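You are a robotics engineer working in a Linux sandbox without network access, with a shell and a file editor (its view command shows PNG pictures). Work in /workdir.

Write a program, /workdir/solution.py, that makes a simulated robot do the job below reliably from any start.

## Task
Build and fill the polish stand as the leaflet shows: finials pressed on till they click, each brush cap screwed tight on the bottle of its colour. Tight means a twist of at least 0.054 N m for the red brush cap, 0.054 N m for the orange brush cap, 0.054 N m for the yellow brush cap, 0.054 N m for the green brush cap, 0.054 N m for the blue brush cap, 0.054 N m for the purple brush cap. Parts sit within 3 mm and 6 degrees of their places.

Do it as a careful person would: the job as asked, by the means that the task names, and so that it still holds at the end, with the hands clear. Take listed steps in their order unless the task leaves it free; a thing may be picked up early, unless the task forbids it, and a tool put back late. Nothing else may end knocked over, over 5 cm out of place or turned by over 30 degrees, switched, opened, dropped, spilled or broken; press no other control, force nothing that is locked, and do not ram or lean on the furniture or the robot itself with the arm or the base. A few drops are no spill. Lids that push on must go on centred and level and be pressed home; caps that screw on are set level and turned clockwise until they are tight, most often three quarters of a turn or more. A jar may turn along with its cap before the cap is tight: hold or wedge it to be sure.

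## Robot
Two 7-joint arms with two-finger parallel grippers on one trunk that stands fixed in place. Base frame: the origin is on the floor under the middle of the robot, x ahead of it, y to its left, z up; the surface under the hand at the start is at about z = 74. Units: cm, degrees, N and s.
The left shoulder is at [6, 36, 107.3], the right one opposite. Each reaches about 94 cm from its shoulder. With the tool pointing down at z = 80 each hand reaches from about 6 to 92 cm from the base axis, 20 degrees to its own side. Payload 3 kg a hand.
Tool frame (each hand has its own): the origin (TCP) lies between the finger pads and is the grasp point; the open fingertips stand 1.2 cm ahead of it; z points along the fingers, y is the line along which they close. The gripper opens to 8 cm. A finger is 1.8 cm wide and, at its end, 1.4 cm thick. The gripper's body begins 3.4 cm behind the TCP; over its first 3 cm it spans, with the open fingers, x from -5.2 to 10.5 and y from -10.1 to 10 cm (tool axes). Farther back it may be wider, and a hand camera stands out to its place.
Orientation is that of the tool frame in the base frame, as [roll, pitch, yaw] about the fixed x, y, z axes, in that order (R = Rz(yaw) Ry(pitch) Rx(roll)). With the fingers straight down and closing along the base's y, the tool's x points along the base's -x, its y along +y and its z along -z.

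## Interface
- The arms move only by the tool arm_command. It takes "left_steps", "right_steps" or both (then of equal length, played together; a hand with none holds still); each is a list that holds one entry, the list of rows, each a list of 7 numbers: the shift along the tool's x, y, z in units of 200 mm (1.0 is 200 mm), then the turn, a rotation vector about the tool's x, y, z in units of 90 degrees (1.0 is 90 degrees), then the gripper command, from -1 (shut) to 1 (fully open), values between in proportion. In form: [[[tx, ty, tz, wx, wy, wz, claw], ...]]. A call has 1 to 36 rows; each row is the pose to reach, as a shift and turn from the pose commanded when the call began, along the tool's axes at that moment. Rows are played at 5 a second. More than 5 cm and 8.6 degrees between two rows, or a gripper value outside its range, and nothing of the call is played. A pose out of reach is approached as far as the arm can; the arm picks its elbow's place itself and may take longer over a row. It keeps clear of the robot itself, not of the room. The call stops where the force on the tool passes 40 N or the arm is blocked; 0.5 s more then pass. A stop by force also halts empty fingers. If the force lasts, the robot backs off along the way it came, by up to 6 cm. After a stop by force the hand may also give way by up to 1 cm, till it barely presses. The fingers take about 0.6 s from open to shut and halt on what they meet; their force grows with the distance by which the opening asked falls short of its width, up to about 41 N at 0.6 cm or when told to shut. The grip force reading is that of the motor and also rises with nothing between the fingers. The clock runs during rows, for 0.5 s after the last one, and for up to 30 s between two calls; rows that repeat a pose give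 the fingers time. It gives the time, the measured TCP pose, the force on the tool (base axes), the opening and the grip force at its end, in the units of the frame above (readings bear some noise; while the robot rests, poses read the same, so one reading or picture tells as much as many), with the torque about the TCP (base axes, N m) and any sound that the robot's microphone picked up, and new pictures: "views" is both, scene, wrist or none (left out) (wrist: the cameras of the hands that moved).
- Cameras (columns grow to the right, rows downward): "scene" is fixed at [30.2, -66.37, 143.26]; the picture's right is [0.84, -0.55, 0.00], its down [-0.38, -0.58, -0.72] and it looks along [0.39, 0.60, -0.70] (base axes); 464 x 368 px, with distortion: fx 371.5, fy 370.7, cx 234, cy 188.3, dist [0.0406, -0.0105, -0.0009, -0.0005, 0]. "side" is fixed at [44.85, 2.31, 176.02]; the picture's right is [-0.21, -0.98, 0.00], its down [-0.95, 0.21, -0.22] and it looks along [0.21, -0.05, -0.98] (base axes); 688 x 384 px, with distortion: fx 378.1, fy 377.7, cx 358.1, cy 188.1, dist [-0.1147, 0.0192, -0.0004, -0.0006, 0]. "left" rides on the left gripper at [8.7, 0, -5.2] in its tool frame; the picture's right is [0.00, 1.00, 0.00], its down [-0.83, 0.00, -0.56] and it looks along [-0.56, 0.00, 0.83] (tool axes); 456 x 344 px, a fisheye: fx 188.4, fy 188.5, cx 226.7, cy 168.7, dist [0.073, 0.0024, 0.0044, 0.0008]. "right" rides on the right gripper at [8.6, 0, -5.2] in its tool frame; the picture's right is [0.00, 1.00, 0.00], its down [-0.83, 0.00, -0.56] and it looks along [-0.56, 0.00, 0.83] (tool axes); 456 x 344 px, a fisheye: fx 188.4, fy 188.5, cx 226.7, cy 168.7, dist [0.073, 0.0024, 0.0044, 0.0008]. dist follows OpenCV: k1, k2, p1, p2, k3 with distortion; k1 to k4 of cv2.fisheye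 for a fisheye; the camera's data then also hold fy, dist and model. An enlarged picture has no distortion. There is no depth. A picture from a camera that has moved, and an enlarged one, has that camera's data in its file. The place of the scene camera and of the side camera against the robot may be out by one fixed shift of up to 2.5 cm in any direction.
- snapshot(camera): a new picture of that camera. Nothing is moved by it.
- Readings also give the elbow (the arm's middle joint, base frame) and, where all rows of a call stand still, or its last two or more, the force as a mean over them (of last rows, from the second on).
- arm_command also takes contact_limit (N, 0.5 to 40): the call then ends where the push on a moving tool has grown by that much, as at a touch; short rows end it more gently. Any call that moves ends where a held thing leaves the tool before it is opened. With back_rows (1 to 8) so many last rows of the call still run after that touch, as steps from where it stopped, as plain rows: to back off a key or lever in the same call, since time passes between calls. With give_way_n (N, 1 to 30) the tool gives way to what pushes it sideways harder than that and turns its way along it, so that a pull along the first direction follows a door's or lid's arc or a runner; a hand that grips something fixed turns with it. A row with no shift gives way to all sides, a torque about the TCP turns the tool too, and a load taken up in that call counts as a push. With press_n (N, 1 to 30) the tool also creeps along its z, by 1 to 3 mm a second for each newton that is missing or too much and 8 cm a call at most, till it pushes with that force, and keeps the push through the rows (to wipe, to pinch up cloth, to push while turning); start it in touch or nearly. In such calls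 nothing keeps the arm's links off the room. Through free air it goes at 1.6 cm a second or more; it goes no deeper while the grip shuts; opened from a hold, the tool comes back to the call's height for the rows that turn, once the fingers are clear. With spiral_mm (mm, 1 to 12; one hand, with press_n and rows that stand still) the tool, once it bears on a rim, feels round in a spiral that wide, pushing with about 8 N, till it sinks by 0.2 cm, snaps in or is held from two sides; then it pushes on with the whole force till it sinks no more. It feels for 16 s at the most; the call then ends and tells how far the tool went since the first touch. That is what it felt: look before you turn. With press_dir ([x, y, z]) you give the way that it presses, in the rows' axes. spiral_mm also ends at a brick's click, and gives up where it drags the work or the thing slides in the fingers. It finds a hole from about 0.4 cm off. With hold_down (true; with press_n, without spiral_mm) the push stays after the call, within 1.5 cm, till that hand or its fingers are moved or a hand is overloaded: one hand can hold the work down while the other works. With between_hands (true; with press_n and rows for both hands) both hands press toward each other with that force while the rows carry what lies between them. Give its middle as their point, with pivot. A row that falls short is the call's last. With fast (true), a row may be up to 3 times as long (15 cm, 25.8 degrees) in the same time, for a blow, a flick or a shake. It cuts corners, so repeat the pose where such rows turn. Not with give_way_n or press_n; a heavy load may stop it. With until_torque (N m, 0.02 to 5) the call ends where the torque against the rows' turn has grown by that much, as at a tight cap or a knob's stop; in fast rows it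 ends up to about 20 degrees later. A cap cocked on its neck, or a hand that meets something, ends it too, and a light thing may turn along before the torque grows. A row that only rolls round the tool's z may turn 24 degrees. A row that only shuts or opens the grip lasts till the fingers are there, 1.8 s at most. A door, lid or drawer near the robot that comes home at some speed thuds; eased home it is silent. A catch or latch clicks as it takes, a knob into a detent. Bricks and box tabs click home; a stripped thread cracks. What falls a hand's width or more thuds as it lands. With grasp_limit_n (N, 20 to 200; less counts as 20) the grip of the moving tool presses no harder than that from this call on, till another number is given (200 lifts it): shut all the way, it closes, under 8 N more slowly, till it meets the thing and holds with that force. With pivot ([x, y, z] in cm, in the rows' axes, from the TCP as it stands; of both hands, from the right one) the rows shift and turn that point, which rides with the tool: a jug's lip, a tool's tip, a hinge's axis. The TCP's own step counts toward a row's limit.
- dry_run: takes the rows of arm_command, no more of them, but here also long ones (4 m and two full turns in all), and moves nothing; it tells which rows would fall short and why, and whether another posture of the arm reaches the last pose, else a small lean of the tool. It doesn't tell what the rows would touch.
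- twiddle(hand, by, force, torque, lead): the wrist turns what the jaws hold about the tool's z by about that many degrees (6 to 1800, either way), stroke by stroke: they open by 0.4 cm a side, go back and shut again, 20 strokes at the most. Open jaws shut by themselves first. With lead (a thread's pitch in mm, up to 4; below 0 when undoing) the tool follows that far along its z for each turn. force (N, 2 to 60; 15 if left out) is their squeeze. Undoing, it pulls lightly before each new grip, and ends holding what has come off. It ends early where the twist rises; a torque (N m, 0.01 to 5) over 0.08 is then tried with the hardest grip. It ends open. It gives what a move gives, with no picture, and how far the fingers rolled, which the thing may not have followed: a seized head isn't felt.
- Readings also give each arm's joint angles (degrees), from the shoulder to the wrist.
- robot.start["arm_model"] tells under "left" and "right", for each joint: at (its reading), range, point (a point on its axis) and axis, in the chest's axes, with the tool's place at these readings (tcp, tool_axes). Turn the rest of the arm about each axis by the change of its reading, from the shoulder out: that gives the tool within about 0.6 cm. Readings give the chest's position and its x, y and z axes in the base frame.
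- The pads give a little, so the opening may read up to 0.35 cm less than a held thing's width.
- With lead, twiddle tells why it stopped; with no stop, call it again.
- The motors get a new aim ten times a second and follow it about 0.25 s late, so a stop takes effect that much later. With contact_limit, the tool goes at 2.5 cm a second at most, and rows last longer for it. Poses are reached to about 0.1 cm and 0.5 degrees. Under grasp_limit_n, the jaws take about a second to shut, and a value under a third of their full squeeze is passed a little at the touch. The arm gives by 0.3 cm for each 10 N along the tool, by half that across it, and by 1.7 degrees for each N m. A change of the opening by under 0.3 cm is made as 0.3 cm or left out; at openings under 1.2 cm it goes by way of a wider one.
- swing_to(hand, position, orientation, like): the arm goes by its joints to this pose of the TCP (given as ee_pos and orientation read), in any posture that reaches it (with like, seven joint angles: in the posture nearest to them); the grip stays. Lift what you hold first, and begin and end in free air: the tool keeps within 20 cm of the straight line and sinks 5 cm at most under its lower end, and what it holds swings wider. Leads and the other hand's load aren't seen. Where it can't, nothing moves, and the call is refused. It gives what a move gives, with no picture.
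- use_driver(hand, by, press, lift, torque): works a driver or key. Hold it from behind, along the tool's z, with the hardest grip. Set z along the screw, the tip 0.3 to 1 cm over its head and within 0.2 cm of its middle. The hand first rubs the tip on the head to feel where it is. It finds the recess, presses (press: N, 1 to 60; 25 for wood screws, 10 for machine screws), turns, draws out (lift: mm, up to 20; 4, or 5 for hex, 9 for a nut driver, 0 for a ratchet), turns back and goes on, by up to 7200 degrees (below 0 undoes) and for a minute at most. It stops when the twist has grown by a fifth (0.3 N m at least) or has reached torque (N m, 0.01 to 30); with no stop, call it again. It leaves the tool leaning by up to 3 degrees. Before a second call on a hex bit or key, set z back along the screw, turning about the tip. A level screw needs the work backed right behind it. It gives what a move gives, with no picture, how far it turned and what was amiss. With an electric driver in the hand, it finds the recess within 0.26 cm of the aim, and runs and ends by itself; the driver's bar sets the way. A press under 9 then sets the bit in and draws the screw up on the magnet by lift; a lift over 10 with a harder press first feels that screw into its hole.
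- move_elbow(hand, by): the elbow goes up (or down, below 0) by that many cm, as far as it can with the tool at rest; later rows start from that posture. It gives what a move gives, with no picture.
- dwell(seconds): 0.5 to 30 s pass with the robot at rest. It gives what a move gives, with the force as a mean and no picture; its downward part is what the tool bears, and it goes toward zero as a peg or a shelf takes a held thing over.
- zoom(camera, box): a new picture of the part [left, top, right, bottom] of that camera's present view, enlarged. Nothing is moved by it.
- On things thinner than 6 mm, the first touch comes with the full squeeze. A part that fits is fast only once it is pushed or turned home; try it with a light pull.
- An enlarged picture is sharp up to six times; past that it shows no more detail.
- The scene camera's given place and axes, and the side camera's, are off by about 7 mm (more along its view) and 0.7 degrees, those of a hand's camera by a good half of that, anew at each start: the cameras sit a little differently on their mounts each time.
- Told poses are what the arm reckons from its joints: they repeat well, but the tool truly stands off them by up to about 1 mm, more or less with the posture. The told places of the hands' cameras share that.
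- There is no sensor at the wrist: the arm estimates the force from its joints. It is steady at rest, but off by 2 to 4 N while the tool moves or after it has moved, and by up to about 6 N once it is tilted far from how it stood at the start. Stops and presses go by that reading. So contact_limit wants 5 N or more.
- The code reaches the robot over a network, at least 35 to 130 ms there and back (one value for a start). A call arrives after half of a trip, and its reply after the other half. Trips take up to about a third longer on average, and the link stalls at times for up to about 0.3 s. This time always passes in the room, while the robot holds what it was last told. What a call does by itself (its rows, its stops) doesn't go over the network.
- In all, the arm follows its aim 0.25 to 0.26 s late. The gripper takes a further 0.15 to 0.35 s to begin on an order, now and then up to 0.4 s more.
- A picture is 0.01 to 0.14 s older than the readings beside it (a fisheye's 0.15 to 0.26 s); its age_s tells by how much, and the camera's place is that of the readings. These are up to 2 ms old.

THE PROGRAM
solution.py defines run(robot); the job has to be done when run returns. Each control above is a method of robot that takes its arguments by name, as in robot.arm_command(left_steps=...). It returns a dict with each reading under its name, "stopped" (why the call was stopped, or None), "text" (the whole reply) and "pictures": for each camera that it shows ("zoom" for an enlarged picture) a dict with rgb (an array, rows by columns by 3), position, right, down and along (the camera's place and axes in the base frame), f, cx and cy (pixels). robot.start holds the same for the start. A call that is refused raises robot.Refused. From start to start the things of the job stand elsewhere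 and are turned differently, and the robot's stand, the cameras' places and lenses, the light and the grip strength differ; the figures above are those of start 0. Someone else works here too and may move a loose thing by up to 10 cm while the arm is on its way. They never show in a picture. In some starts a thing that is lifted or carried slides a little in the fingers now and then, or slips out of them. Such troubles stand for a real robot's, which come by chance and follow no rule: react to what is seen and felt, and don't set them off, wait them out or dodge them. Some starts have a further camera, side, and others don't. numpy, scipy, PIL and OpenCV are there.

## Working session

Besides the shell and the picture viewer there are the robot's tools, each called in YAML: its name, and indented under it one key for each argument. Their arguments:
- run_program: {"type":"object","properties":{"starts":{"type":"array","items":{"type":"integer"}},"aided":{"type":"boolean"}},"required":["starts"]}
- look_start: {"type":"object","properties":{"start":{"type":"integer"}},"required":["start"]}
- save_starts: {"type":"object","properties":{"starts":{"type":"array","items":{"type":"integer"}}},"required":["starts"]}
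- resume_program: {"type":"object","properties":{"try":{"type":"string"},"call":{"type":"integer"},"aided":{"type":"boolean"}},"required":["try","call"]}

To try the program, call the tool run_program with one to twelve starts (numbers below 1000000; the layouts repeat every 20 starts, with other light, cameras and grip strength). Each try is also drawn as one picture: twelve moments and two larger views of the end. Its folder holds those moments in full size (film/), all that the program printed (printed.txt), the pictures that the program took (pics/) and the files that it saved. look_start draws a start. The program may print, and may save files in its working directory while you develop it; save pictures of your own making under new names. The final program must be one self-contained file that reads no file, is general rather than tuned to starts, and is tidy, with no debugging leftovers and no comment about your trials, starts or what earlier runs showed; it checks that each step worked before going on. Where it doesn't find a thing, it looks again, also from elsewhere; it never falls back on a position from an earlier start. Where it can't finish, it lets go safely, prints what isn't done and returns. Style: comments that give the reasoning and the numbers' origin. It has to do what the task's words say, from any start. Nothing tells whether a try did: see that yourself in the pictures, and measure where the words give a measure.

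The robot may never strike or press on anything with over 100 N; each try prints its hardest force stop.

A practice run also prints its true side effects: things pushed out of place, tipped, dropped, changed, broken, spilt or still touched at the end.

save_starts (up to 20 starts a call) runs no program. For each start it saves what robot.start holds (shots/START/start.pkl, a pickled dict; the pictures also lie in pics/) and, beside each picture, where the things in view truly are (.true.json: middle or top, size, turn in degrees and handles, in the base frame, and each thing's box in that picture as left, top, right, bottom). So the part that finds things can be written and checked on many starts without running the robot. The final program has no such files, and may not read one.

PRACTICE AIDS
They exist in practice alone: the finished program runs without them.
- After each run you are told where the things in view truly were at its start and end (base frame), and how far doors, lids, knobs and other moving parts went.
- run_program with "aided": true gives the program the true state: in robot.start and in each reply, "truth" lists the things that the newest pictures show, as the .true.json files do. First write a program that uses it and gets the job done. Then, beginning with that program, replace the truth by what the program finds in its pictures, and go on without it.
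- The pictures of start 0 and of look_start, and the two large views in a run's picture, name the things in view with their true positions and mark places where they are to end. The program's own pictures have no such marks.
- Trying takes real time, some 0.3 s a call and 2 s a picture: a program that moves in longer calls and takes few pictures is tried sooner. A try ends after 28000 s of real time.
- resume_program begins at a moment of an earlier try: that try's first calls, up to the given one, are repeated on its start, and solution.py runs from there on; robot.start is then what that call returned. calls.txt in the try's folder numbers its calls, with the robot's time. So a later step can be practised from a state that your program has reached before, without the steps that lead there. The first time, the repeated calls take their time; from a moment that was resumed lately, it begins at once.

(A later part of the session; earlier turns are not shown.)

run_program:
  starts: [40,41,42,43,44,45,46,47,48,49]
  aided: true

```text
start 40: the program ran to its end; ended at 50 s after 30 calls; force stops 0; side effects: none; picture: runs/009_start40/film.png
truly, at the start (base frame, cm): marble slab middle [62.2, -5.0, 78.0], turned -88.0 degrees; riser block middle [74.8, -27.5, 75.7], turned -90.0 degrees; well bar middle [48.8, -33.4, 74.7], turned -88.0 degrees; well bar middle [67.7, -33.2, 74.7], turned -88.0 degrees; colour sign middle [93.0, 7.6, 82.6], turned -100.0 degrees; red polish bottle middle [66.1, 15.6, 76.3], turned -91.0 degrees; orange polish bottle middle [53.3, 10.7, 76.3], turned -63.0 degrees; yellow polish bottle middle [65.7, 30.5, 76.3], turned -117.0 degrees; green polish bottle middle [65.5, 24.6, 76.3], turned -60.0 degrees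; blue polish bottle middle [48.5, 16.8, 76.3], turned -67.0 degrees; purple polish bottle middle [78.4, -2.1, 76.3], turned -92.0 degrees; brass finial middle [75.1, -6.4, 74.9], turned -79.0 degrees; brass finial middle [80.2, -23.3, 74.9], turned -62.0 degrees; red brush cap middle [76.0, 22.2, 77.8], turned -87.0 degrees; orange brush cap middle [76.6, 9.6, 77.8], turned -87.0 degrees; yellow brush cap middle [75.6, 30.6, 77.8], turned -87.0 degrees
truly, at the end (base frame, cm): marble slab middle [62.2, -5.0, 78.0], turned -88.0 degrees; riser block middle [74.8, -27.5, 75.7], turned -90.0 degrees; well bar middle [48.8, -33.4, 74.7], turned -88.0 degrees; well bar middle [67.7, -33.2, 74.7], turned -88.0 degrees; colour sign middle [93.0, 7.6, 82.6], turned -100.0 degrees; red polish bottle middle [66.1, 15.6, 76.3], turned -91.0 degrees; orange polish bottle middle [53.3, 10.7, 76.3], turned -63.0 degrees; yellow polish bottle middle [65.7, 30.5, 76.3], turned -117.0 degrees; green polish bottle middle [65.5, 24.6, 76.3], turned -60.0 degrees; blue polish bottle middle [48.5, 16.8, 76.3], turned -67.0 degrees; purple polish bottle middle [78.4, -2.1, 76.3], turned -92.0 degrees; brass finial middle [75.1, -6.4, 74.9], turned -79.0 degrees; brass finial middle [80.2, -23.3, 74.9], turned -62.0 degrees; red brush cap middle [76.0, 22.2, 77.8], turned -87.0 degrees; orange brush cap middle [76.6, 9.6, 77.8], turned -87.0 degrees; yellow brush cap middle [75.6, 30.6, 77.8], turned -87.0 degrees

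start 41: the program ran to its end; ended at 48 s after 30 calls; force stops 0; side effects: none; picture: runs/009_start41/film.png
truly, at the start (base frame, cm): marble slab middle [62.9, -17.1, 78.0], turned -93.0 degrees; riser block middle [74.5, -42.4, 75.7], turned -83.0 degrees; well bar middle [47.7, -39.9, 74.7], turned -85.0 degrees; well bar middle [59.2, -44.2, 74.7], turned -77.0 degrees; colour sign middle [83.3, 3.1, 82.6], turned -108.0 degrees; red polish bottle middle [63.9, 10.6, 76.3], turned -105.0 degrees; orange polish bottle middle [51.1, -2.0, 76.3], turned -100.0 degrees; yellow polish bottle middle [54.6, 15.8, 76.3], turned -116.0 degrees; green polish bottle middle [47.6, 17.1, 76.3], turned -62.0 degrees; blue polish bottle middle [57.2, -1.1, 76.3], turned -111.0 degrees; purple polish bottle middle [62.8, 1.4, 76.3], turned -112.0 degrees; brass finial middle [79.8, -21.5, 74.9], turned -69.0 degrees; brass finial middle [82.2, -13.7, 74.9], turned -92.0 degrees; red brush cap middle [73.3, 15.3, 77.8], turned -90.0 degrees; orange brush cap middle [73.4, 2.7, 77.8], turned -90.0 degrees; yellow brush cap middle [73.2, 23.7, 77.8], turned -90.0 degrees
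truly, at the end (base frame, cm): marble slab middle [62.9, -17.1, 78.0], turned -93.0 degrees; riser block middle [74.5, -42.4, 75.7], turned -83.0 degrees; well bar middle [47.7, -39.9, 74.7], turned -85.0 degrees; well bar middle [59.2, -44.2, 74.7], turned -77.0 degrees; colour sign middle [83.3, 3.1, 82.6], turned -108.0 degrees; red polish bottle middle [63.9, 10.6, 76.3], turned -105.0 degrees; orange polish bottle middle [51.1, -2.0, 76.3], turned -100.0 degrees; yellow polish bottle middle [54.6, 15.8, 76.3], turned -116.0 degrees; green polish bottle middle [47.6, 17.1, 76.3], turned -62.0 degrees; blue polish bottle middle [57.2, -1.1, 76.3], turned -111.0 degrees; purple polish bottle middle [62.8, 1.4, 76.3], turned -112.0 degrees; brass finial middle [79.8, -21.5, 74.9], turned -69.0 degrees; brass finial middle [82.2, -13.7, 74.9], turned -92.0 degrees; red brush cap middle [73.3, 15.3, 77.8], turned -90.0 degrees; orange brush cap middle [73.4, 2.7, 77.8], turned -90.0 degrees; yellow brush cap middle [73.2, 23.7, 77.8], turned -90.0 degrees

start 42: the program ran to its end; ended at 48 s after 30 calls; force stops 0; side effects: none; picture: runs/009_start42/film.png
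truly, at the start (base frame, cm): marble slab middle [67.9, -20.0, 78.0], turned -93.0 degrees; riser block middle [78.4, -48.5, 75.7], turned -90.0 degrees; well bar middle [47.4, -37.0, 74.7], turned -93.0 degrees; well bar middle [60.5, -47.7, 74.7], turned -60.0 degrees; colour sign middle [81.3, 2.8, 82.6], turned -89.0 degrees; red polish bottle middle [65.1, -3.7, 76.3], turned -123.0 degrees; orange polish bottle middle [50.3, -7.4, 76.3], turned -122.0 degrees; yellow polish bottle middle [67.2, 18.8, 76.3], turned -69.0 degrees; green polish bottle middle [66.0, 9.4, 76.3], turned -126.0 degrees; blue polish bottle middle [49.2, 4.4, 76.3], turned -94.0 degrees; purple polish bottle middle [55.7, -1.2, 76.3], turned -63.0 degrees; brass finial middle [79.1, -17.2, 74.9], turned -115.0 degrees; brass finial middle [79.3, -22.1, 74.9], turned -89.0 degrees; red brush cap middle [74.2, 13.4, 77.8], turned -88.0 degrees; orange brush cap middle [74.6, 0.8, 77.8], turned -88.0 degrees; yellow brush cap middle [73.8, 21.8, 77.8], turned -88.0 degrees
truly, at the end (base frame, cm): marble slab middle [67.9, -20.0, 78.0], turned -93.0 degrees; riser block middle [78.4, -48.5, 75.7], turned -90.0 degrees; well bar middle [47.4, -37.0, 74.7], turned -93.0 degrees; well bar middle [60.5, -47.7, 74.7], turned -60.0 degrees; colour sign middle [81.3, 2.8, 82.6], turned -89.0 degrees; red polish bottle middle [65.1, -3.7, 76.3], turned -123.0 degrees; orange polish bottle middle [50.3, -7.4, 76.3], turned -122.0 degrees; yellow polish bottle middle [67.2, 18.8, 76.3], turned -69.0 degrees; green polish bottle middle [66.0, 9.4, 76.3], turned -126.0 degrees; blue polish bottle middle [49.2, 4.4, 76.3], turned -94.0 degrees; purple polish bottle middle [55.7, -1.2, 76.3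], turned -63.0 degrees; brass finial middle [79.1, -17.2, 74.9], turned -115.0 degrees; brass finial middle [79.3, -22.1, 74.9], turned -89.0 degrees; red brush cap middle [74.2, 13.4, 77.8], turned -88.0 degrees; orange brush cap middle [74.6, 0.8, 77.8], turned -88.0 degrees; yellow brush cap middle [73.8, 21.8, 77.8], turned -88.0 degrees

start 43: the program ran to its end; ended at 48 s after 30 calls; force stops 0; side effects: none; picture: runs/009_start43/film.png
truly, at the start (base frame, cm): marble slab middle [61.9, -17.4, 78.0], turned -92.0 degrees; riser block middle [81.1, -43.0, 75.7], turned -73.0 degrees; well bar middle [52.1, -45.3, 74.7], turned -87.0 degrees; well bar middle [62.1, -43.0, 74.7], turned -87.0 degrees; colour sign middle [82.8, -1.4, 82.6], turned -91.0 degrees; red polish bottle middle [54.3, -1.6, 76.3], turned -65.0 degrees; orange polish bottle middle [48.7, -9.0, 76.3], turned -83.0 degrees; yellow polish bottle middle [65.8, 16.3, 76.3], turned -67.0 degrees; green polish bottle middle [54.7, 5.6, 76.3], turned -59.0 degrees; blue polish bottle middle [60.9, 7.5, 76.3], turned -76.0 degrees; purple polish bottle middle [76.2, -9.2, 76.3], turned -63.0 degrees; brass finial middle [77.1, -25.5, 74.9], turned -61.0 degrees; brass finial middle [78.6, -19.0, 74.9], turned -80.0 degrees; red brush cap middle [73.8, 14.6, 77.8], turned -95.0 degrees; orange brush cap middle [72.8, 2.1, 77.8], turned -95.0 degrees; yellow brush cap middle [74.5, 23.0, 77.8], turned -95.0 degrees
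truly, at the end (base frame, cm): marble slab middle [61.9, -17.4, 78.0], turned -92.0 degrees; riser block middle [81.1, -43.0, 75.7], turned -73.0 degrees; well bar middle [52.1, -45.3, 74.7], turned -87.0 degrees; well bar middle [62.1, -43.0, 74.7], turned -87.0 degrees; colour sign middle [82.8, -1.4, 82.6], turned -91.0 degrees; red polish bottle middle [54.3, -1.6, 76.3], turned -65.0 degrees; orange polish bottle middle [48.7, -9.0, 76.3], turned -83.0 degrees; yellow polish bottle middle [65.8, 16.3, 76.3], turned -67.0 degrees; green polish bottle middle [54.7, 5.6, 76.3], turned -59.0 degrees; blue polish bottle middle [60.9, 7.5, 76.3], turned -76.0 degrees; purple polish bottle middle [76.2, -9.2, 76.3], turned -63.0 degrees; brass finial middle [77.1, -25.5, 74.9], turned -61.0 degrees; brass finial middle [78.6, -19.0, 74.9], turned -80.0 degrees; red brush cap middle [73.8, 14.6, 77.8], turned -95.0 degrees; orange brush cap middle [72.8, 2.1, 77.8], turned -95.0 degrees; yellow brush cap middle [74.5, 23.0, 77.8], turned -95.0 degrees

start 44: the program ran to its end; ended at 48 s after 30 calls; force stops 0; side effects: none; picture: runs/009_start44/film.png
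truly, at the start (base frame, cm): marble slab middle [65.7, -17.1, 78.0], turned -97.0 degrees; riser block middle [75.3, -48.1, 75.7], turned -86.0 degrees; well bar middle [49.1, -43.1, 74.7], turned -78.0 degrees; well bar middle [61.6, -47.8, 74.7], turned -71.0 degrees; colour sign middle [83.6, 7.0, 82.6], turned -86.0 degrees; red polish bottle middle [53.7, 8.4, 76.3], turned -105.0 degrees; orange polish bottle middle [59.6, 2.6, 76.3], turned -73.0 degrees; yellow polish bottle middle [64.1, 10.0, 76.3], turned -86.0 degrees; green polish bottle middle [48.0, 8.5, 76.3], turned -110.0 degrees; blue polish bottle middle [59.8, 8.5, 76.3], turned -85.0 degrees; purple polish bottle middle [65.5, 5.0, 76.3], turned -109.0 degrees; brass finial middle [69.1, -33.2, 74.9], turned -122.0 degrees; brass finial middle [76.9, -33.3, 74.9], turned -79.0 degrees; red brush cap middle [75.3, 15.6, 77.8], turned -95.0 degrees; orange brush cap middle [74.2, 3.0, 77.8], turned -95.0 degrees; yellow brush cap middle [76.0, 23.9, 77.8], turned -95.0 degrees
truly, at the end (base frame, cm): marble slab middle [65.7, -17.1, 78.0], turned -97.0 degrees; riser block middle [75.3, -48.1, 75.7], turned -86.0 degrees; well bar middle [49.1, -43.1, 74.7], turned -78.0 degrees; well bar middle [61.6, -47.8, 74.7], turned -71.0 degrees; colour sign middle [83.6, 7.0, 82.6], turned -86.0 degrees; red polish bottle middle [53.7, 8.4, 76.3], turned -105.0 degrees; orange polish bottle middle [59.6, 2.6, 76.3], turned -73.0 degrees; yellow polish bottle middle [64.1, 10.0, 76.3], turned -86.0 degrees; green polish bottle middle [48.0, 8.5, 76.3], turned -110.0 degrees; blue polish bottle middle [59.8, 8.5, 76.3], turned -85.0 degrees; purple polish bottle middle [65.5, 5.0, 76.3], turned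 -109.0 degrees; brass finial middle [69.1, -33.2, 74.9], turned -122.0 degrees; brass finial middle [76.9, -33.3, 74.9], turned -79.0 degrees; red brush cap middle [75.3, 15.6, 77.8], turned -95.0 degrees; orange brush cap middle [74.2, 3.0, 77.8], turned -95.0 degrees; yellow brush cap middle [76.0, 23.9, 77.8], turned -95.0 degrees

start 45: the program ran to its end; ended at 49 s after 30 calls; force stops 0; side effects: none; picture: runs/009_start45/film.png
truly, at the start (base frame, cm): marble slab middle [68.5, -19.4, 78.0], turned -91.0 degrees; riser block middle [78.6, -48.1, 75.7], turned -92.0 degrees; well bar middle [50.3, -42.0, 74.7], turned -74.0 degrees; well bar middle [65.2, -49.6, 74.7], turned -81.0 degrees; colour sign middle [82.5, 7.1, 82.6], turned -101.0 degrees; red polish bottle middle [64.6, 6.7, 76.3], turned -103.0 degrees; orange polish bottle middle [50.2, -11.9, 76.3], turned -107.0 degrees; yellow polish bottle middle [64.1, 18.8, 76.3], turned -79.0 degrees; green polish bottle middle [56.8, 13.1, 76.3], turned -72.0 degrees; blue polish bottle middle [49.4, -0.9, 76.3], turned -59.0 degrees; purple polish bottle middle [55.5, -9.9, 76.3], turned -53.0 degrees; brass finial middle [81.5, -18.5, 74.9], turned -92.0 degrees; brass finial middle [80.8, -30.2, 74.9], turned -124.0 degrees; red brush cap middle [74.3, 13.3, 77.8], turned -92.0 degrees; orange brush cap middle [73.7, 0.7, 77.8], turned -92.0 degrees; yellow brush cap middle [74.6, 21.7, 77.8], turned -92.0 degrees
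truly, at the end (base frame, cm): marble slab middle [68.5, -19.4, 78.0], turned -91.0 degrees; riser block middle [78.6, -48.1, 75.7], turned -92.0 degrees; well bar middle [50.3, -42.0, 74.7], turned -74.0 degrees; well bar middle [65.2, -49.6, 74.7], turned -81.0 degrees; colour sign middle [82.5, 7.1, 82.6], turned -101.0 degrees; red polish bottle middle [64.6, 6.7, 76.3], turned -103.0 degrees; orange polish bottle middle [50.2, -11.9, 76.3], turned -107.0 degrees; yellow polish bottle middle [64.1, 18.8, 76.3], turned -79.0 degrees; green polish bottle middle [56.8, 13.1, 76.3], turned -72.0 degrees; blue polish bottle middle [49.4, -0.9, 76.3], turned -59.0 degrees; purple polish bottle middle [55.5, -9.9, 76.3], turned -53.0 degrees; brass finial middle [81.5, -18.5, 74.9], turned -92.0 degrees; brass finial middle [80.8, -30.2, 74.9], turned -124.0 degrees; red brush cap middle [74.3, 13.3, 77.8], turned -92.0 degrees; orange brush cap middle [73.7, 0.7, 77.8], turned -92.0 degrees; yellow brush cap middle [74.6, 21.7, 77.8], turned -92.0 degrees

start 46: the program ran to its end; ended at 48 s after 30 calls; force stops 0; side effects: none; picture: runs/009_start46/film.png
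truly, at the start (base frame, cm): marble slab middle [67.2, -17.1, 78.0], turned -84.0 degrees; riser block middle [78.8, -42.5, 75.7], turned -92.0 degrees; well bar middle [57.2, -49.7, 74.7], turned -85.0 degrees; well bar middle [69.6, -50.3, 74.7], turned -94.0 degrees; colour sign middle [88.6, 2.3, 82.6], turned -74.0 degrees; red polish bottle middle [67.1, 11.2, 76.3], turned -85.0 degrees; orange polish bottle middle [51.1, -6.0, 76.3], turned -100.0 degrees; yellow polish bottle middle [66.5, 6.2, 76.3], turned -118.0 degrees; green polish bottle middle [49.7, 12.0, 76.3], turned -71.0 degrees; blue polish bottle middle [50.7, 1.9, 76.3], turned -117.0 degrees; purple polish bottle middle [60.1, 3.6, 76.3], turned -90.0 degrees; brass finial middle [80.0, -8.5, 74.9], turned -94.0 degrees; brass finial middle [82.8, -17.8, 74.9], turned -125.0 degrees; red brush cap middle [76.3, 12.9, 77.8], turned -89.0 degrees; orange brush cap middle [76.5, 0.3, 77.8], turned -89.0 degrees; yellow brush cap middle [76.2, 21.3, 77.8], turned -89.0 degrees
truly, at the end (base frame, cm): marble slab middle [67.2, -17.1, 78.0], turned -84.0 degrees; riser block middle [78.8, -42.5, 75.7], turned -92.0 degrees; well bar middle [57.2, -49.7, 74.7], turned -85.0 degrees; well bar middle [69.6, -50.3, 74.7], turned -94.0 degrees; colour sign middle [88.6, 2.3, 82.6], turned -74.0 degrees; red polish bottle middle [67.1, 11.2, 76.3], turned -85.0 degrees; orange polish bottle middle [51.1, -6.0, 76.3], turned -100.0 degrees; yellow polish bottle middle [66.5, 6.2, 76.3], turned -118.0 degrees; green polish bottle middle [49.7, 12.0, 76.3], turned -71.0 degrees; blue polish bottle middle [50.7, 1.9, 76.3], turned -117.0 degrees; purple polish bottle middle [60.1, 3.6, 76.3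], turned -90.0 degrees; brass finial middle [80.0, -8.5, 74.9], turned -94.0 degrees; brass finial middle [82.8, -17.8, 74.9], turned -125.0 degrees; red brush cap middle [76.3, 12.9, 77.8], turned -89.0 degrees; orange brush cap middle [76.5, 0.3, 77.8], turned -89.0 degrees; yellow brush cap middle [76.2, 21.3, 77.8], turned -89.0 degrees

start 47: the program ran to its end; ended at 50 s after 30 calls; force stops 0; side effects: none; picture: runs/009_start47/film.png
truly, at the start (base frame, cm): marble slab middle [68.5, -18.1, 78.0], turned -98.0 degrees; riser block middle [80.7, -45.4, 75.7], turned -84.0 degrees; well bar middle [52.3, -47.6, 74.7], turned -101.0 degrees; well bar middle [64.0, -44.5, 74.7], turned -102.0 degrees; colour sign middle [84.9, 3.9, 82.6], turned -100.0 degrees; red polish bottle middle [54.3, 2.9, 76.3], turned -127.0 degrees; orange polish bottle middle [63.9, 5.9, 76.3], turned -92.0 degrees; yellow polish bottle middle [67.2, 10.6, 76.3], turned -93.0 degrees; green polish bottle middle [58.1, 20.3, 76.3], turned -59.0 degrees; blue polish bottle middle [60.2, 11.5, 76.3], turned -67.0 degrees; purple polish bottle middle [53.6, -7.4, 76.3], turned -95.0 degrees; brass finial middle [80.5, -18.1, 74.9], turned -97.0 degrees; brass finial middle [81.6, -29.9, 74.9], turned -90.0 degrees; red brush cap middle [75.3, 17.5, 77.8], turned -95.0 degrees; orange brush cap middle [74.2, 5.0, 77.8], turned -95.0 degrees; yellow brush cap middle [76.1, 25.9, 77.8], turned -95.0 degrees
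truly, at the end (base frame, cm): marble slab middle [68.5, -18.1, 78.0], turned -98.0 degrees; riser block middle [80.7, -45.4, 75.7], turned -84.0 degrees; well bar middle [52.3, -47.6, 74.7], turned -101.0 degrees; well bar middle [64.0, -44.5, 74.7], turned -102.0 degrees; colour sign middle [84.9, 3.9, 82.6], turned -100.0 degrees; red polish bottle middle [54.3, 2.9, 76.3], turned -127.0 degrees; orange polish bottle middle [63.9, 5.9, 76.3], turned -92.0 degrees; yellow polish bottle middle [67.2, 10.6, 76.3], turned -93.0 degrees; green polish bottle middle [58.1, 20.3, 76.3], turned -59.0 degrees; blue polish bottle middle [60.2, 11.5, 76.3], turned -67.0 degrees; purple polish bottle middle [53.6, -7.4, 76.3], turned -95.0 degrees; brass finial middle [80.5, -18.1, 74.9], turned -97.0 degrees; brass finial middle [81.6, -29.9, 74.9], turned -90.0 degrees; red brush cap middle [75.3, 17.5, 77.8], turned -95.0 degrees; orange brush cap middle [74.2, 5.0, 77.8], turned -95.0 degrees; yellow brush cap middle [76.1, 25.9, 77.8], turned -95.0 degrees

start 48: the program ran to its end; ended at 48 s after 30 calls; force stops 0; side effects: none; picture: runs/009_start48/film.png
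truly, at the start (base frame, cm): marble slab middle [64.2, -28.0, 78.0], turned -66.0 degrees; riser block middle [83.3, -51.8, 75.7], turned -93.0 degrees; well bar middle [56.5, -59.3, 74.7], turned -92.0 degrees; well bar middle [70.2, -56.3, 74.7], turned -71.0 degrees; colour sign middle [94.9, -17.9, 82.6], turned -111.0 degrees; red polish bottle middle [53.9, -3.6, 76.3], turned -67.0 degrees; orange polish bottle middle [58.5, -10.3, 76.3], turned -98.0 degrees; yellow polish bottle middle [66.1, 0.3, 76.3], turned -61.0 degrees; green polish bottle middle [63.1, 10.8, 76.3], turned -57.0 degrees; blue polish bottle middle [54.2, 1.5, 76.3], turned -77.0 degrees; purple polish bottle middle [67.2, -9.4, 76.3], turned -113.0 degrees; brass finial middle [84.0, -20.5, 74.9], turned -97.0 degrees; brass finial middle [83.4, -30.9, 74.9], turned -110.0 degrees; red brush cap middle [74.6, 7.8, 77.8], turned -95.0 degrees; orange brush cap middle [73.5, -4.8, 77.8], turned -95.0 degrees; yellow brush cap middle [75.4, 16.2, 77.8], turned -95.0 degrees
truly, at the end (base frame, cm): marble slab middle [64.2, -28.0, 78.0], turned -66.0 degrees; riser block middle [83.3, -51.8, 75.7], turned -93.0 degrees; well bar middle [56.5, -59.3, 74.7], turned -92.0 degrees; well bar middle [70.2, -56.3, 74.7], turned -71.0 degrees; colour sign middle [94.9, -17.9, 82.6], turned -111.0 degrees; red polish bottle middle [53.9, -3.6, 76.3], turned -67.0 degrees; orange polish bottle middle [58.5, -10.3, 76.3], turned -98.0 degrees; yellow polish bottle middle [66.1, 0.3, 76.3], turned -61.0 degrees; green polish bottle middle [63.1, 10.8, 76.3], turned -57.0 degrees; blue polish bottle middle [54.2, 1.5, 76.3], turned -77.0 degrees; purple polish bottle middle [67.2, -9.4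, 76.3], turned -113.0 degrees; brass finial middle [84.0, -20.5, 74.9], turned -97.0 degrees; brass finial middle [83.4, -30.9, 74.9], turned -110.0 degrees; red brush cap middle [74.6, 7.8, 77.8], turned -95.0 degrees; orange brush cap middle [73.5, -4.8, 77.8], turned -95.0 degrees; yellow brush cap middle [75.4, 16.2, 77.8], turned -95.0 degrees

start 49: the program ran to its end; ended at 49 s after 30 calls; force stops 0; side effects: none; picture: runs/009_start49/film.png
truly, at the start (base frame, cm): marble slab middle [62.9, -18.3, 78.0], turned -108.0 degrees; riser block middle [78.3, -45.2, 75.7], turned -91.0 degrees; well bar middle [53.9, -48.4, 74.7], turned -91.0 degrees; well bar middle [70.8, -49.2, 74.7], turned -89.0 degrees; colour sign middle [86.4, -0.2, 82.6], turned -87.0 degrees; red polish bottle middle [78.4, -3.3, 76.3], turned -128.0 degrees; orange polish bottle middle [59.1, 1.6, 76.3], turned -119.0 degrees; yellow polish bottle middle [65.4, 16.9, 76.3], turned -68.0 degrees; green polish bottle middle [54.6, 11.2, 76.3], turned -86.0 degrees; blue polish bottle middle [46.1, 4.5, 76.3], turned -97.0 degrees; purple polish bottle middle [63.7, -0.9, 76.3], turned -94.0 degrees; brass finial middle [78.1, -8.3, 74.9], turned -80.0 degrees; brass finial middle [71.5, -34.5, 74.9], turned -102.0 degrees; red brush cap middle [74.2, 15.8, 77.8], turned -83.0 degrees; orange brush cap middle [75.7, 3.3, 77.8], turned -83.0 degrees; yellow brush cap middle [73.2, 24.1, 77.8], turned -83.0 degrees
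truly, at the end (base frame, cm): marble slab middle [62.9, -18.3, 78.0], turned -108.0 degrees; riser block middle [78.3, -45.2, 75.7], turned -91.0 degrees; well bar middle [53.9, -48.4, 74.7], turned -91.0 degrees; well bar middle [70.8, -49.2, 74.7], turned -89.0 degrees; colour sign middle [86.4, -0.2, 82.6], turned -87.0 degrees; red polish bottle middle [78.4, -3.3, 76.3], turned -128.0 degrees; orange polish bottle middle [59.1, 1.6, 76.3], turned -119.0 degrees; yellow polish bottle middle [65.4, 16.9, 76.3], turned -68.0 degrees; green polish bottle middle [54.6, 11.2, 76.3], turned -86.0 degrees; blue polish bottle middle [46.1, 4.5, 76.3], turned -97.0 degrees; purple polish bottle middle [63.7, -0.9, 76.3], turned -94.0 degrees; brass finial middle [78.1, -8.3, 74.9], turned -80.0 degrees; brass finial middle [71.5, -34.5, 74.9], turned -102.0 degrees; red brush cap middle [74.2, 15.8, 77.8], turned -83.0 degrees; orange brush cap middle [75.7, 3.3, 77.8], turned -83.0 degrees; yellow brush cap middle [73.2, 24.1, 77.8], turned -83.0 degrees
```

run_program:
  starts: [50,51,52,53,54,55,56,57,58,59]
  aided: true

```text
start 50: the program ran to its end; ended at 50 s after 30 calls; force stops 0; side effects: none; picture: runs/010_start50/film.png
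truly, at the start (base frame, cm): marble slab middle [66.7, 1.5, 78.0], turned -97.0 degrees; riser block middle [77.7, -29.0, 75.7], turned -94.0 degrees; well bar middle [48.1, -21.6, 74.7], turned -102.0 degrees; well bar middle [64.4, -28.1, 74.7], turned -103.0 degrees; colour sign middle [91.7, 19.7, 82.6], turned -117.0 degrees; red polish bottle middle [54.9, 28.8, 76.3], turned -98.0 degrees; orange polish bottle middle [51.0, 21.4, 76.3], turned -113.0 degrees; yellow polish bottle middle [54.3, 38.9, 76.3], turned -91.0 degrees; green polish bottle middle [50.1, 27.7, 76.3], turned -118.0 degrees; blue polish bottle middle [59.1, 18.7, 76.3], turned -60.0 degrees; purple polish bottle middle [68.0, 17.7, 76.3], turned -103.0 degrees; brass finial middle [80.6, 1.9, 74.9], turned -94.0 degrees; brass finial middle [71.8, -13.9, 74.9], turned -91.0 degrees; red brush cap middle [74.4, 31.3, 77.8], turned -92.0 degrees; orange brush cap middle [74.0, 18.7, 77.8], turned -92.0 degrees; yellow brush cap middle [74.7, 39.7, 77.8], turned -92.0 degrees
truly, at the end (base frame, cm): marble slab middle [66.7, 1.5, 78.0], turned -97.0 degrees; riser block middle [77.7, -29.0, 75.7], turned -94.0 degrees; well bar middle [48.1, -21.6, 74.7], turned -102.0 degrees; well bar middle [64.4, -28.1, 74.7], turned -103.0 degrees; colour sign middle [91.7, 19.7, 82.6], turned -117.0 degrees; red polish bottle middle [54.9, 28.8, 76.3], turned -98.0 degrees; orange polish bottle middle [51.0, 21.4, 76.3], turned -113.0 degrees; yellow polish bottle middle [54.3, 38.9, 76.3], turned -91.0 degrees; green polish bottle middle [50.1, 27.7, 76.3], turned -118.0 degrees; blue polish bottle middle [59.1, 18.7, 76.3], turned -60.0 degrees; purple polish bottle middle [68.0, 17.7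, 76.3], turned -103.0 degrees; brass finial middle [80.6, 1.9, 74.9], turned -94.0 degrees; brass finial middle [71.8, -13.9, 74.9], turned -91.0 degrees; red brush cap middle [74.4, 31.3, 77.8], turned -92.0 degrees; orange brush cap middle [74.0, 18.7, 77.8], turned -92.0 degrees; yellow brush cap middle [74.7, 39.7, 77.8], turned -92.0 degrees
SHORT [69.88506536  1.5        93.11669503] time_s: 23.6
left_ee_pos: [57.89, 41.99, 105.64]
left_orientation: [180.0, -8.0, 180.0]
left_contact_force: [-2.7, 0.9, -1.2]
left_ft_torque: [0.03, -0.45, -0.05]
left_finger_gap: 7.99
left_grip_force: 0.1
left_joint angles: [-4.3, 1.0, -2.0, 118.0, -0.9, 69.0, -5.9]
left_elbow: [14.71, 36.91, 138.8
OFF [69.88506536  1.5        93.11669503] [67.72  0.77 93.58] ['time_s: 23.6', 'right hand out of reach, approached as far as the arm can: row 7 (row 7: the arm is stretched; short by 2.3 cm and 5.0 degrees)', "right joints allow a turn about the tool's z of: [90.0, -240.0]"]

start 51: the program ran to its end; ended at 48 s after 30 calls; force stops 0; side effects: none; picture: runs/010_start51/film.png
truly, at the start (base frame, cm): marble slab middle [67.7, -17.2, 78.0], turned -91.0 degrees; riser block middle [82.0, -40.6, 75.7], turned -86.0 degrees; well bar middle [46.9, -40.4, 74.7], turned -123.0 degrees; well bar middle [68.4, -44.6, 74.7], turned -100.0 degrees; colour sign middle [84.7, 7.1, 82.6], turned -98.0 degrees; red polish bottle middle [54.2, 10.7, 76.3], turned -86.0 degrees; orange polish bottle middle [48.6, -1.0, 76.3], turned -95.0 degrees; yellow polish bottle middle [67.2, 16.9, 76.3], turned -86.0 degrees; green polish bottle middle [60.9, 13.3, 76.3], turned -102.0 degrees; blue polish bottle middle [55.6, 2.6, 76.3], turned -115.0 degrees; purple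 polish bottle middle [64.7, 3.9, 76.3], turned -91.0 degrees; brass finial middle [78.9, -15.4, 74.9], turned -117.0 degrees; brass finial middle [82.4, -25.6, 74.9], turned -96.0 degrees; red brush cap middle [74.7, 14.4, 77.8], turned -82.0 degrees; orange brush cap middle [76.4, 2.0, 77.8], turned -82.0 degrees; yellow brush cap middle [73.5, 22.8, 77.8], turned -82.0 degrees
truly, at the end (base frame, cm): marble slab middle [67.7, -17.2, 78.0], turned -91.0 degrees; riser block middle [82.0, -40.6, 75.7], turned -86.0 degrees; well bar middle [46.9, -40.4, 74.7], turned -123.0 degrees; well bar middle [68.4, -44.6, 74.7], turned -100.0 degrees; colour sign middle [84.7, 7.1, 82.6], turned -98.0 degrees; red polish bottle middle [54.2, 10.7, 76.3], turned -86.0 degrees; orange polish bottle middle [48.6, -1.0, 76.3], turned -95.0 degrees; yellow polish bottle middle [67.2, 16.9, 76.3], turned -86.0 degrees; green polish bottle middle [60.9, 13.3, 76.3], turned -102.0 degrees; blue polish bottle middle [55.6, 2.6, 76.3], turned -115.0 degrees; purple polish bottle middle [64.7, 3.9, 76.3], turned -91.0 degrees; brass finial middle [78.9, -15.4, 74.9], turned -117.0 degrees; brass finial middle [82.4, -25.6, 74.9], turned -96.0 degrees; red brush cap middle [74.7, 14.4, 77.8], turned -82.0 degrees; orange brush cap middle [76.4, 2.0, 77.8], turned -82.0 degrees; yellow brush cap middle [73.5, 22.8, 77.8], turned -82.0 degrees

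start 52: the program ran to its end; ended at 49 s after 30 calls; force stops 0; side effects: none; picture: runs/010_start52/film.png
truly, at the start (base frame, cm): marble slab middle [67.2, -18.6, 78.0], turned -99.0 degrees; riser block middle [82.1, -42.4, 75.7], turned -86.0 degrees; well bar middle [55.9, -44.6, 74.7], turned -109.0 degrees; well bar middle [72.2, -49.7, 74.7], turned -81.0 degrees; colour sign middle [88.1, -1.5, 82.6], turned -110.0 degrees; red polish bottle middle [67.8, 11.0, 76.3], turned -92.0 degrees; orange polish bottle middle [54.2, -3.7, 76.3], turned -89.0 degrees; yellow polish bottle middle [66.8, 19.2, 76.3], turned -74.0 degrees; green polish bottle middle [49.5, 14.5, 76.3], turned -68.0 degrees; blue polish bottle middle [55.5, 10.1, 76.3], turned -102.0 degrees; purple polish bottle middle [60.1, 0.2, 76.3], turned -108.0 degrees; brass finial middle [84.5, -18.6, 74.9], turned -64.0 degrees; brass finial middle [80.1, -25.1, 74.9], turned -68.0 degrees; red brush cap middle [75.2, 15.7, 77.8], turned -94.0 degrees; orange brush cap middle [74.3, 3.2, 77.8], turned -94.0 degrees; yellow brush cap middle [75.8, 24.1, 77.8], turned -94.0 degrees
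truly, at the end (base frame, cm): marble slab middle [67.2, -18.6, 78.0], turned -99.0 degrees; riser block middle [82.1, -42.4, 75.7], turned -86.0 degrees; well bar middle [55.9, -44.6, 74.7], turned -109.0 degrees; well bar middle [72.2, -49.7, 74.7], turned -81.0 degrees; colour sign middle [88.1, -1.5, 82.6], turned -110.0 degrees; red polish bottle middle [67.8, 11.0, 76.3], turned -92.0 degrees; orange polish bottle middle [54.2, -3.7, 76.3], turned -89.0 degrees; yellow polish bottle middle [66.8, 19.2, 76.3], turned -74.0 degrees; green polish bottle middle [49.5, 14.5, 76.3], turned -68.0 degrees; blue polish bottle middle [55.5, 10.1, 76.3], turned -102.0 degrees; purple polish bottle middle [60.1, 0.2, 76.3], turned -108.0 degrees; brass finial middle [84.5, -18.6, 74.9], turned -64.0 degrees; brass finial middle [80.1, -25.1, 74.9], turned -68.0 degrees; red brush cap middle [75.2, 15.7, 77.8], turned -94.0 degrees; orange brush cap middle [74.3, 3.2, 77.8], turned -94.0 degrees; yellow brush cap middle [75.8, 24.1, 77.8], turned -94.0 degrees

start 53: the program ran to its end; ended at 49 s after 30 calls; force stops 0; side effects: none; picture: runs/010_start53/film.png
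truly, at the start (base frame, cm): marble slab middle [67.5, -17.4, 78.0], turned -90.0 degrees; riser block middle [76.3, -42.6, 75.7], turned -100.0 degrees; well bar middle [53.6, -45.8, 74.7], turned -110.0 degrees; well bar middle [66.6, -47.2, 74.7], turned -83.0 degrees; colour sign middle [90.3, 0.3, 82.6], turned -78.0 degrees; red polish bottle middle [69.2, 9.3, 76.3], turned -114.0 degrees; orange polish bottle middle [54.9, -11.0, 76.3], turned -85.0 degrees; yellow polish bottle middle [60.8, 4.0, 76.3], turned -94.0 degrees; green polish bottle middle [48.8, 12.8, 76.3], turned -83.0 degrees; blue polish bottle middle [48.8, 6.0, 76.3], turned -82.0 degrees; purple polish bottle middle [68.1, 2.1, 76.3], turned -112.0 degrees; brass finial middle [78.1, -9.2, 74.9], turned -82.0 degrees; brass finial middle [78.3, -20.0, 74.9], turned -88.0 degrees; red brush cap middle [76.0, 12.3, 77.8], turned -86.0 degrees; orange brush cap middle [76.9, -0.3, 77.8], turned -86.0 degrees; yellow brush cap middle [75.4, 20.7, 77.8], turned -86.0 degrees
truly, at the end (base frame, cm): marble slab middle [67.5, -17.4, 78.0], turned -90.0 degrees; riser block middle [76.3, -42.6, 75.7], turned -100.0 degrees; well bar middle [53.6, -45.8, 74.7], turned -110.0 degrees; well bar middle [66.6, -47.2, 74.7], turned -83.0 degrees; colour sign middle [90.3, 0.3, 82.6], turned -78.0 degrees; red polish bottle middle [69.2, 9.3, 76.3], turned -114.0 degrees; orange polish bottle middle [54.9, -11.0, 76.3], turned -85.0 degrees; yellow polish bottle middle [60.8, 4.0, 76.3], turned -94.0 degrees; green polish bottle middle [48.8, 12.8, 76.3], turned -83.0 degrees; blue polish bottle middle [48.8, 6.0, 76.3], turned -82.0 degrees; purple polish bottle middle [68.1, 2.1, 76.3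], turned -112.0 degrees; brass finial middle [78.1, -9.2, 74.9], turned -82.0 degrees; brass finial middle [78.3, -20.0, 74.9], turned -88.0 degrees; red brush cap middle [76.0, 12.3, 77.8], turned -86.0 degrees; orange brush cap middle [76.9, -0.3, 77.8], turned -86.0 degrees; yellow brush cap middle [75.4, 20.7, 77.8], turned -86.0 degrees

start 54: the program ran to its end; ended at 48 s after 30 calls; force stops 0; side effects: none; picture: runs/010_start54/film.png
truly, at the start (base frame, cm): marble slab middle [64.0, -20.4, 78.0], turned -90.0 degrees; riser block middle [77.2, -40.2, 75.7], turned -97.0 degrees; well bar middle [47.5, -40.1, 74.7], turned -81.0 degrees; well bar middle [63.3, -46.7, 74.7], turned -92.0 degrees; colour sign middle [83.1, 7.3, 82.6], turned -97.0 degrees; red polish bottle middle [65.1, 8.8, 76.3], turned -88.0 degrees; orange polish bottle middle [53.3, -2.2, 76.3], turned -107.0 degrees; yellow polish bottle middle [58.9, 4.0, 76.3], turned -98.0 degrees; green polish bottle middle [61.3, 19.8, 76.3], turned -97.0 degrees; blue polish bottle middle [56.0, 10.0, 76.3], turned -57.0 degrees; purple polish bottle middle [58.8, -3.0, 76.3], turned -62.0 degrees; brass finial middle [76.6, -23.7, 74.9], turned -109.0 degrees; brass finial middle [80.3, -18.6, 74.9], turned -83.0 degrees; red brush cap middle [74.2, 12.2, 77.8], turned -94.0 degrees; orange brush cap middle [73.4, -0.4, 77.8], turned -94.0 degrees; yellow brush cap middle [74.7, 20.5, 77.8], turned -94.0 degrees
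truly, at the end (base frame, cm): marble slab middle [64.0, -20.4, 78.0], turned -90.0 degrees; riser block middle [77.2, -40.2, 75.7], turned -97.0 degrees; well bar middle [47.5, -40.1, 74.7], turned -81.0 degrees; well bar middle [63.3, -46.7, 74.7], turned -92.0 degrees; colour sign middle [83.1, 7.3, 82.6], turned -97.0 degrees; red polish bottle middle [65.1, 8.8, 76.3], turned -88.0 degrees; orange polish bottle middle [53.3, -2.2, 76.3], turned -107.0 degrees; yellow polish bottle middle [58.9, 4.0, 76.3], turned -98.0 degrees; green polish bottle middle [61.3, 19.8, 76.3], turned -97.0 degrees; blue polish bottle middle [56.0, 10.0, 76.3], turned -57.0 degrees; purple polish bottle middle [58.8, -3.0, 76.3], turned -62.0 degrees; brass finial middle [76.6, -23.7, 74.9], turned -109.0 degrees; brass finial middle [80.3, -18.6, 74.9], turned -83.0 degrees; red brush cap middle [74.2, 12.2, 77.8], turned -94.0 degrees; orange brush cap middle [73.4, -0.4, 77.8], turned -94.0 degrees; yellow brush cap middle [74.7, 20.5, 77.8], turned -94.0 degrees

start 55: the program ran to its end; ended at 48 s after 30 calls; force stops 0; side effects: none; picture: runs/010_start55/film.png
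truly, at the start (base frame, cm): marble slab middle [61.0, -17.6, 78.0], turned -84.0 degrees; riser block middle [76.3, -44.9, 75.7], turned -89.0 degrees; well bar middle [49.1, -44.0, 74.7], turned -78.0 degrees; well bar middle [68.4, -42.9, 74.7], turned -89.0 degrees; colour sign middle [86.3, 5.1, 82.6], turned -81.0 degrees; red polish bottle middle [64.5, 10.0, 76.3], turned -86.0 degrees; orange polish bottle middle [59.1, 1.7, 76.3], turned -117.0 degrees; yellow polish bottle middle [79.0, 17.7, 76.3], turned -54.0 degrees; green polish bottle middle [53.4, 6.2, 76.3], turned -83.0 degrees; blue polish bottle middle [50.4, -1.0, 76.3], turned -86.0 degrees; purple polish bottle middle [64.2, -0.9, 76.3], turned -109.0 degrees; brass finial middle [78.2, -30.6, 74.9], turned -130.0 degrees; brass finial middle [75.1, -25.3, 74.9], turned -90.0 degrees; red brush cap middle [72.5, 13.4, 77.8], turned -90.0 degrees; orange brush cap middle [72.4, 0.8, 77.8], turned -90.0 degrees; yellow brush cap middle [72.5, 21.8, 77.8], turned -90.0 degrees
truly, at the end (base frame, cm): marble slab middle [61.0, -17.6, 78.0], turned -84.0 degrees; riser block middle [76.3, -44.9, 75.7], turned -89.0 degrees; well bar middle [49.1, -44.0, 74.7], turned -78.0 degrees; well bar middle [68.4, -42.9, 74.7], turned -89.0 degrees; colour sign middle [86.3, 5.1, 82.6], turned -81.0 degrees; red polish bottle middle [64.5, 10.0, 76.3], turned -86.0 degrees; orange polish bottle middle [59.1, 1.7, 76.3], turned -117.0 degrees; yellow polish bottle middle [79.0, 17.7, 76.3], turned -54.0 degrees; green polish bottle middle [53.4, 6.2, 76.3], turned -83.0 degrees; blue polish bottle middle [50.4, -1.0, 76.3], turned -86.0 degrees; purple polish bottle middle [64.2, -0.9, 76.3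], turned -109.0 degrees; brass finial middle [78.2, -30.6, 74.9], turned -130.0 degrees; brass finial middle [75.1, -25.3, 74.9], turned -90.0 degrees; red brush cap middle [72.5, 13.4, 77.8], turned -90.0 degrees; orange brush cap middle [72.4, 0.8, 77.8], turned -90.0 degrees; yellow brush cap middle [72.5, 21.8, 77.8], turned -90.0 degrees

start 56: the program ran to its end; ended at 50 s after 30 calls; force stops 0; side effects: none; picture: runs/010_start56/film.png
truly, at the start (base frame, cm): marble slab middle [64.5, -19.6, 78.0], turned -80.0 degrees; riser block middle [76.9, -47.2, 75.7], turned -84.0 degrees; well bar middle [50.7, -47.5, 74.7], turned -105.0 degrees; well bar middle [63.2, -45.5, 74.7], turned -87.0 degrees; colour sign middle [84.7, 2.8, 82.6], turned -67.0 degrees; red polish bottle middle [66.4, 9.4, 76.3], turned -101.0 degrees; orange polish bottle middle [46.5, -11.1, 76.3], turned -72.0 degrees; yellow polish bottle middle [64.7, 20.9, 76.3], turned -112.0 degrees; green polish bottle middle [51.4, 4.8, 76.3], turned -88.0 degrees; blue polish bottle middle [46.2, -4.9, 76.3], turned -50.0 degrees; purple polish bottle middle [55.7, -1.8, 76.3], turned -111.0 degrees; brass finial middle [77.1, -16.0, 74.9], turned -76.0 degrees; brass finial middle [77.2, -26.1, 74.9], turned -106.0 degrees; red brush cap middle [74.1, 10.7, 77.8], turned -91.0 degrees; orange brush cap middle [73.8, -1.9, 77.8], turned -91.0 degrees; yellow brush cap middle [74.3, 19.1, 77.8], turned -91.0 degrees
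truly, at the end (base frame, cm): marble slab middle [64.5, -19.6, 78.0], turned -80.0 degrees; riser block middle [76.9, -47.2, 75.7], turned -84.0 degrees; well bar middle [50.7, -47.5, 74.7], turned -105.0 degrees; well bar middle [63.2, -45.5, 74.7], turned -87.0 degrees; colour sign middle [84.7, 2.8, 82.6], turned -67.0 degrees; red polish bottle middle [66.4, 9.4, 76.3], turned -101.0 degrees; orange polish bottle middle [46.5, -11.1, 76.3], turned -72.0 degrees; yellow polish bottle middle [64.7, 20.9, 76.3], turned -112.0 degrees; green polish bottle middle [51.4, 4.8, 76.3], turned -88.0 degrees; blue polish bottle middle [46.2, -4.9, 76.3], turned -50.0 degrees; purple polish bottle middle [55.7, -1.8, 76.3], turned -111.0 degrees; brass finial middle [77.1, -16.0, 74.9], turned -76.0 degrees; brass finial middle [77.2, -26.1, 74.9], turned -106.0 degrees; red brush cap middle [74.1, 10.7, 77.8], turned -91.0 degrees; orange brush cap middle [73.8, -1.9, 77.8], turned -91.0 degrees; yellow brush cap middle [74.3, 19.1, 77.8], turned -91.0 degrees

start 57: the program ran to its end; ended at 48 s after 30 calls; force stops 0; side effects: none; picture: runs/010_start57/film.png
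truly, at the start (base frame, cm): marble slab middle [63.3, -18.4, 78.0], turned -83.0 degrees; riser block middle [76.3, -45.5, 75.7], turned -91.0 degrees; well bar middle [55.1, -46.0, 74.7], turned -71.0 degrees; well bar middle [65.9, -48.0, 74.7], turned -84.0 degrees; colour sign middle [89.9, -1.0, 82.6], turned -100.0 degrees; red polish bottle middle [64.7, 6.1, 76.3], turned -90.0 degrees; orange polish bottle middle [47.5, -4.8, 76.3], turned -72.0 degrees; yellow polish bottle middle [65.1, 12.4, 76.3], turned -91.0 degrees; green polish bottle middle [47.0, 15.4, 76.3], turned -75.0 degrees; blue polish bottle middle [60.2, -0.5, 76.3], turned -104.0 degrees; purple polish bottle middle [76.5, -9.0, 76.3], turned -72.0 degrees; brass finial middle [76.7, -24.8, 74.9], turned -101.0 degrees; brass finial middle [76.4, -18.0, 74.9], turned -115.0 degrees; red brush cap middle [75.7, 13.2, 77.8], turned -93.0 degrees; orange brush cap middle [75.2, 0.6, 77.8], turned -93.0 degrees; yellow brush cap middle [76.1, 21.6, 77.8], turned -93.0 degrees
truly, at the end (base frame, cm): marble slab middle [63.3, -18.4, 78.0], turned -83.0 degrees; riser block middle [76.3, -45.5, 75.7], turned -91.0 degrees; well bar middle [55.1, -46.0, 74.7], turned -71.0 degrees; well bar middle [65.9, -48.0, 74.7], turned -84.0 degrees; colour sign middle [89.9, -1.0, 82.6], turned -100.0 degrees; red polish bottle middle [64.7, 6.1, 76.3], turned -90.0 degrees; orange polish bottle middle [47.5, -4.8, 76.3], turned -72.0 degrees; yellow polish bottle middle [65.1, 12.4, 76.3], turned -91.0 degrees; green polish bottle middle [47.0, 15.4, 76.3], turned -75.0 degrees; blue polish bottle middle [60.2, -0.5, 76.3], turned -104.0 degrees; purple polish bottle middle [76.5, -9.0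, 76.3], turned -72.0 degrees; brass finial middle [76.7, -24.8, 74.9], turned -101.0 degrees; brass finial middle [76.4, -18.0, 74.9], turned -115.0 degrees; red brush cap middle [75.7, 13.2, 77.8], turned -93.0 degrees; orange brush cap middle [75.2, 0.6, 77.8], turned -93.0 degrees; yellow brush cap middle [76.1, 21.6, 77.8], turned -93.0 degrees

start 58: the program ran to its end; ended at 48 s after 30 calls; force stops 0; side effects: none; picture: runs/010_start58/film.png
truly, at the start (base frame, cm): marble slab middle [63.7, -17.1, 78.0], turned -103.0 degrees; riser block middle [74.5, -45.4, 75.7], turned -89.0 degrees; well bar middle [57.6, -49.2, 74.7], turned -97.0 degrees; well bar middle [67.3, -45.0, 74.7], turned -89.0 degrees; colour sign middle [88.5, 1.8, 82.6], turned -59.0 degrees; red polish bottle middle [64.4, 5.9, 76.3], turned -70.0 degrees; orange polish bottle middle [46.2, -4.1, 76.3], turned -125.0 degrees; yellow polish bottle middle [66.4, 13.4, 76.3], turned -85.0 degrees; green polish bottle middle [66.9, 19.9, 76.3], turned -118.0 degrees; blue polish bottle middle [60.3, 11.3, 76.3], turned -125.0 degrees; purple polish bottle middle [58.3, 1.0, 76.3], turned -113.0 degrees; brass finial middle [79.4, -17.1, 74.9], turned -109.0 degrees; brass finial middle [76.7, -29.3, 74.9], turned -89.0 degrees; red brush cap middle [74.3, 14.0, 77.8], turned -80.0 degrees; orange brush cap middle [76.4, 1.6, 77.8], turned -80.0 degrees; yellow brush cap middle [72.9, 22.3, 77.8], turned -80.0 degrees
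truly, at the end (base frame, cm): marble slab middle [63.7, -17.1, 78.0], turned -103.0 degrees; riser block middle [74.5, -45.4, 75.7], turned -89.0 degrees; well bar middle [57.6, -49.2, 74.7], turned -97.0 degrees; well bar middle [67.3, -45.0, 74.7], turned -89.0 degrees; colour sign middle [88.5, 1.8, 82.6], turned -59.0 degrees; red polish bottle middle [64.4, 5.9, 76.3], turned -70.0 degrees; orange polish bottle middle [46.2, -4.1, 76.3], turned -125.0 degrees; yellow polish bottle middle [66.4, 13.4, 76.3], turned -85.0 degrees; green polish bottle middle [66.9, 19.9, 76.3], turned -118.0 degrees; blue polish bottle middle [60.3, 11.3, 76.3], turned -125.0 degrees; purple polish bottle middle [58.3, 1.0, 76.3], turned -113.0 degrees; brass finial middle [79.4, -17.1, 74.9], turned -109.0 degrees; brass finial middle [76.7, -29.3, 74.9], turned -89.0 degrees; red brush cap middle [74.3, 14.0, 77.8], turned -80.0 degrees; orange brush cap middle [76.4, 1.6, 77.8], turned -80.0 degrees; yellow brush cap middle [72.9, 22.3, 77.8], turned -80.0 degrees

start 59: the program ran to its end; ended at 48 s after 30 calls; force stops 0; side effects: none; picture: runs/010_start59/film.png
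truly, at the start (base frame, cm): marble slab middle [64.5, -17.4, 78.0], turned -99.0 degrees; riser block middle [79.4, -43.5, 75.7], turned -88.0 degrees; well bar middle [47.0, -38.1, 74.7], turned -106.0 degrees; well bar middle [66.8, -47.9, 74.7], turned -104.0 degrees; colour sign middle [86.6, 4.9, 82.6], turned -67.0 degrees; red polish bottle middle [66.7, 8.1, 76.3], turned -77.0 degrees; orange polish bottle middle [50.7, -9.6, 76.3], turned -72.0 degrees; yellow polish bottle middle [64.2, 15.5, 76.3], turned -66.0 degrees; green polish bottle middle [61.5, 20.6, 76.3], turned -82.0 degrees; blue polish bottle middle [52.4, 3.2, 76.3], turned -59.0 degrees; purple polish bottle middle [63.9, 3.0, 76.3], turned -107.0 degrees; brass finial middle [77.6, -21.3, 74.9], turned -75.0 degrees; brass finial middle [77.0, -26.8, 74.9], turned -116.0 degrees; red brush cap middle [72.5, 14.5, 77.8], turned -91.0 degrees; orange brush cap middle [72.2, 1.9, 77.8], turned -91.0 degrees; yellow brush cap middle [72.8, 22.9, 77.8], turned -91.0 degrees
truly, at the end (base frame, cm): marble slab middle [64.5, -17.4, 78.0], turned -99.0 degrees; riser block middle [79.4, -43.5, 75.7], turned -88.0 degrees; well bar middle [47.0, -38.1, 74.7], turned -106.0 degrees; well bar middle [66.8, -47.9, 74.7], turned -104.0 degrees; colour sign middle [86.6, 4.9, 82.6], turned -67.0 degrees; red polish bottle middle [66.7, 8.1, 76.3], turned -77.0 degrees; orange polish bottle middle [50.7, -9.6, 76.3], turned -72.0 degrees; yellow polish bottle middle [64.2, 15.5, 76.3], turned -66.0 degrees; green polish bottle middle [61.5, 20.6, 76.3], turned -82.0 degrees; blue polish bottle middle [52.4, 3.2, 76.3], turned -59.0 degrees; purple polish bottle middle [63.9, 3.0, 76.3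], turned -107.0 degrees; brass finial middle [77.6, -21.3, 74.9], turned -75.0 degrees; brass finial middle [77.0, -26.8, 74.9], turned -116.0 degrees; red brush cap middle [72.5, 14.5, 77.8], turned -91.0 degrees; orange brush cap middle [72.2, 1.9, 77.8], turned -91.0 degrees; yellow brush cap middle [72.8, 22.9, 77.8], turned -91.0 degrees
```

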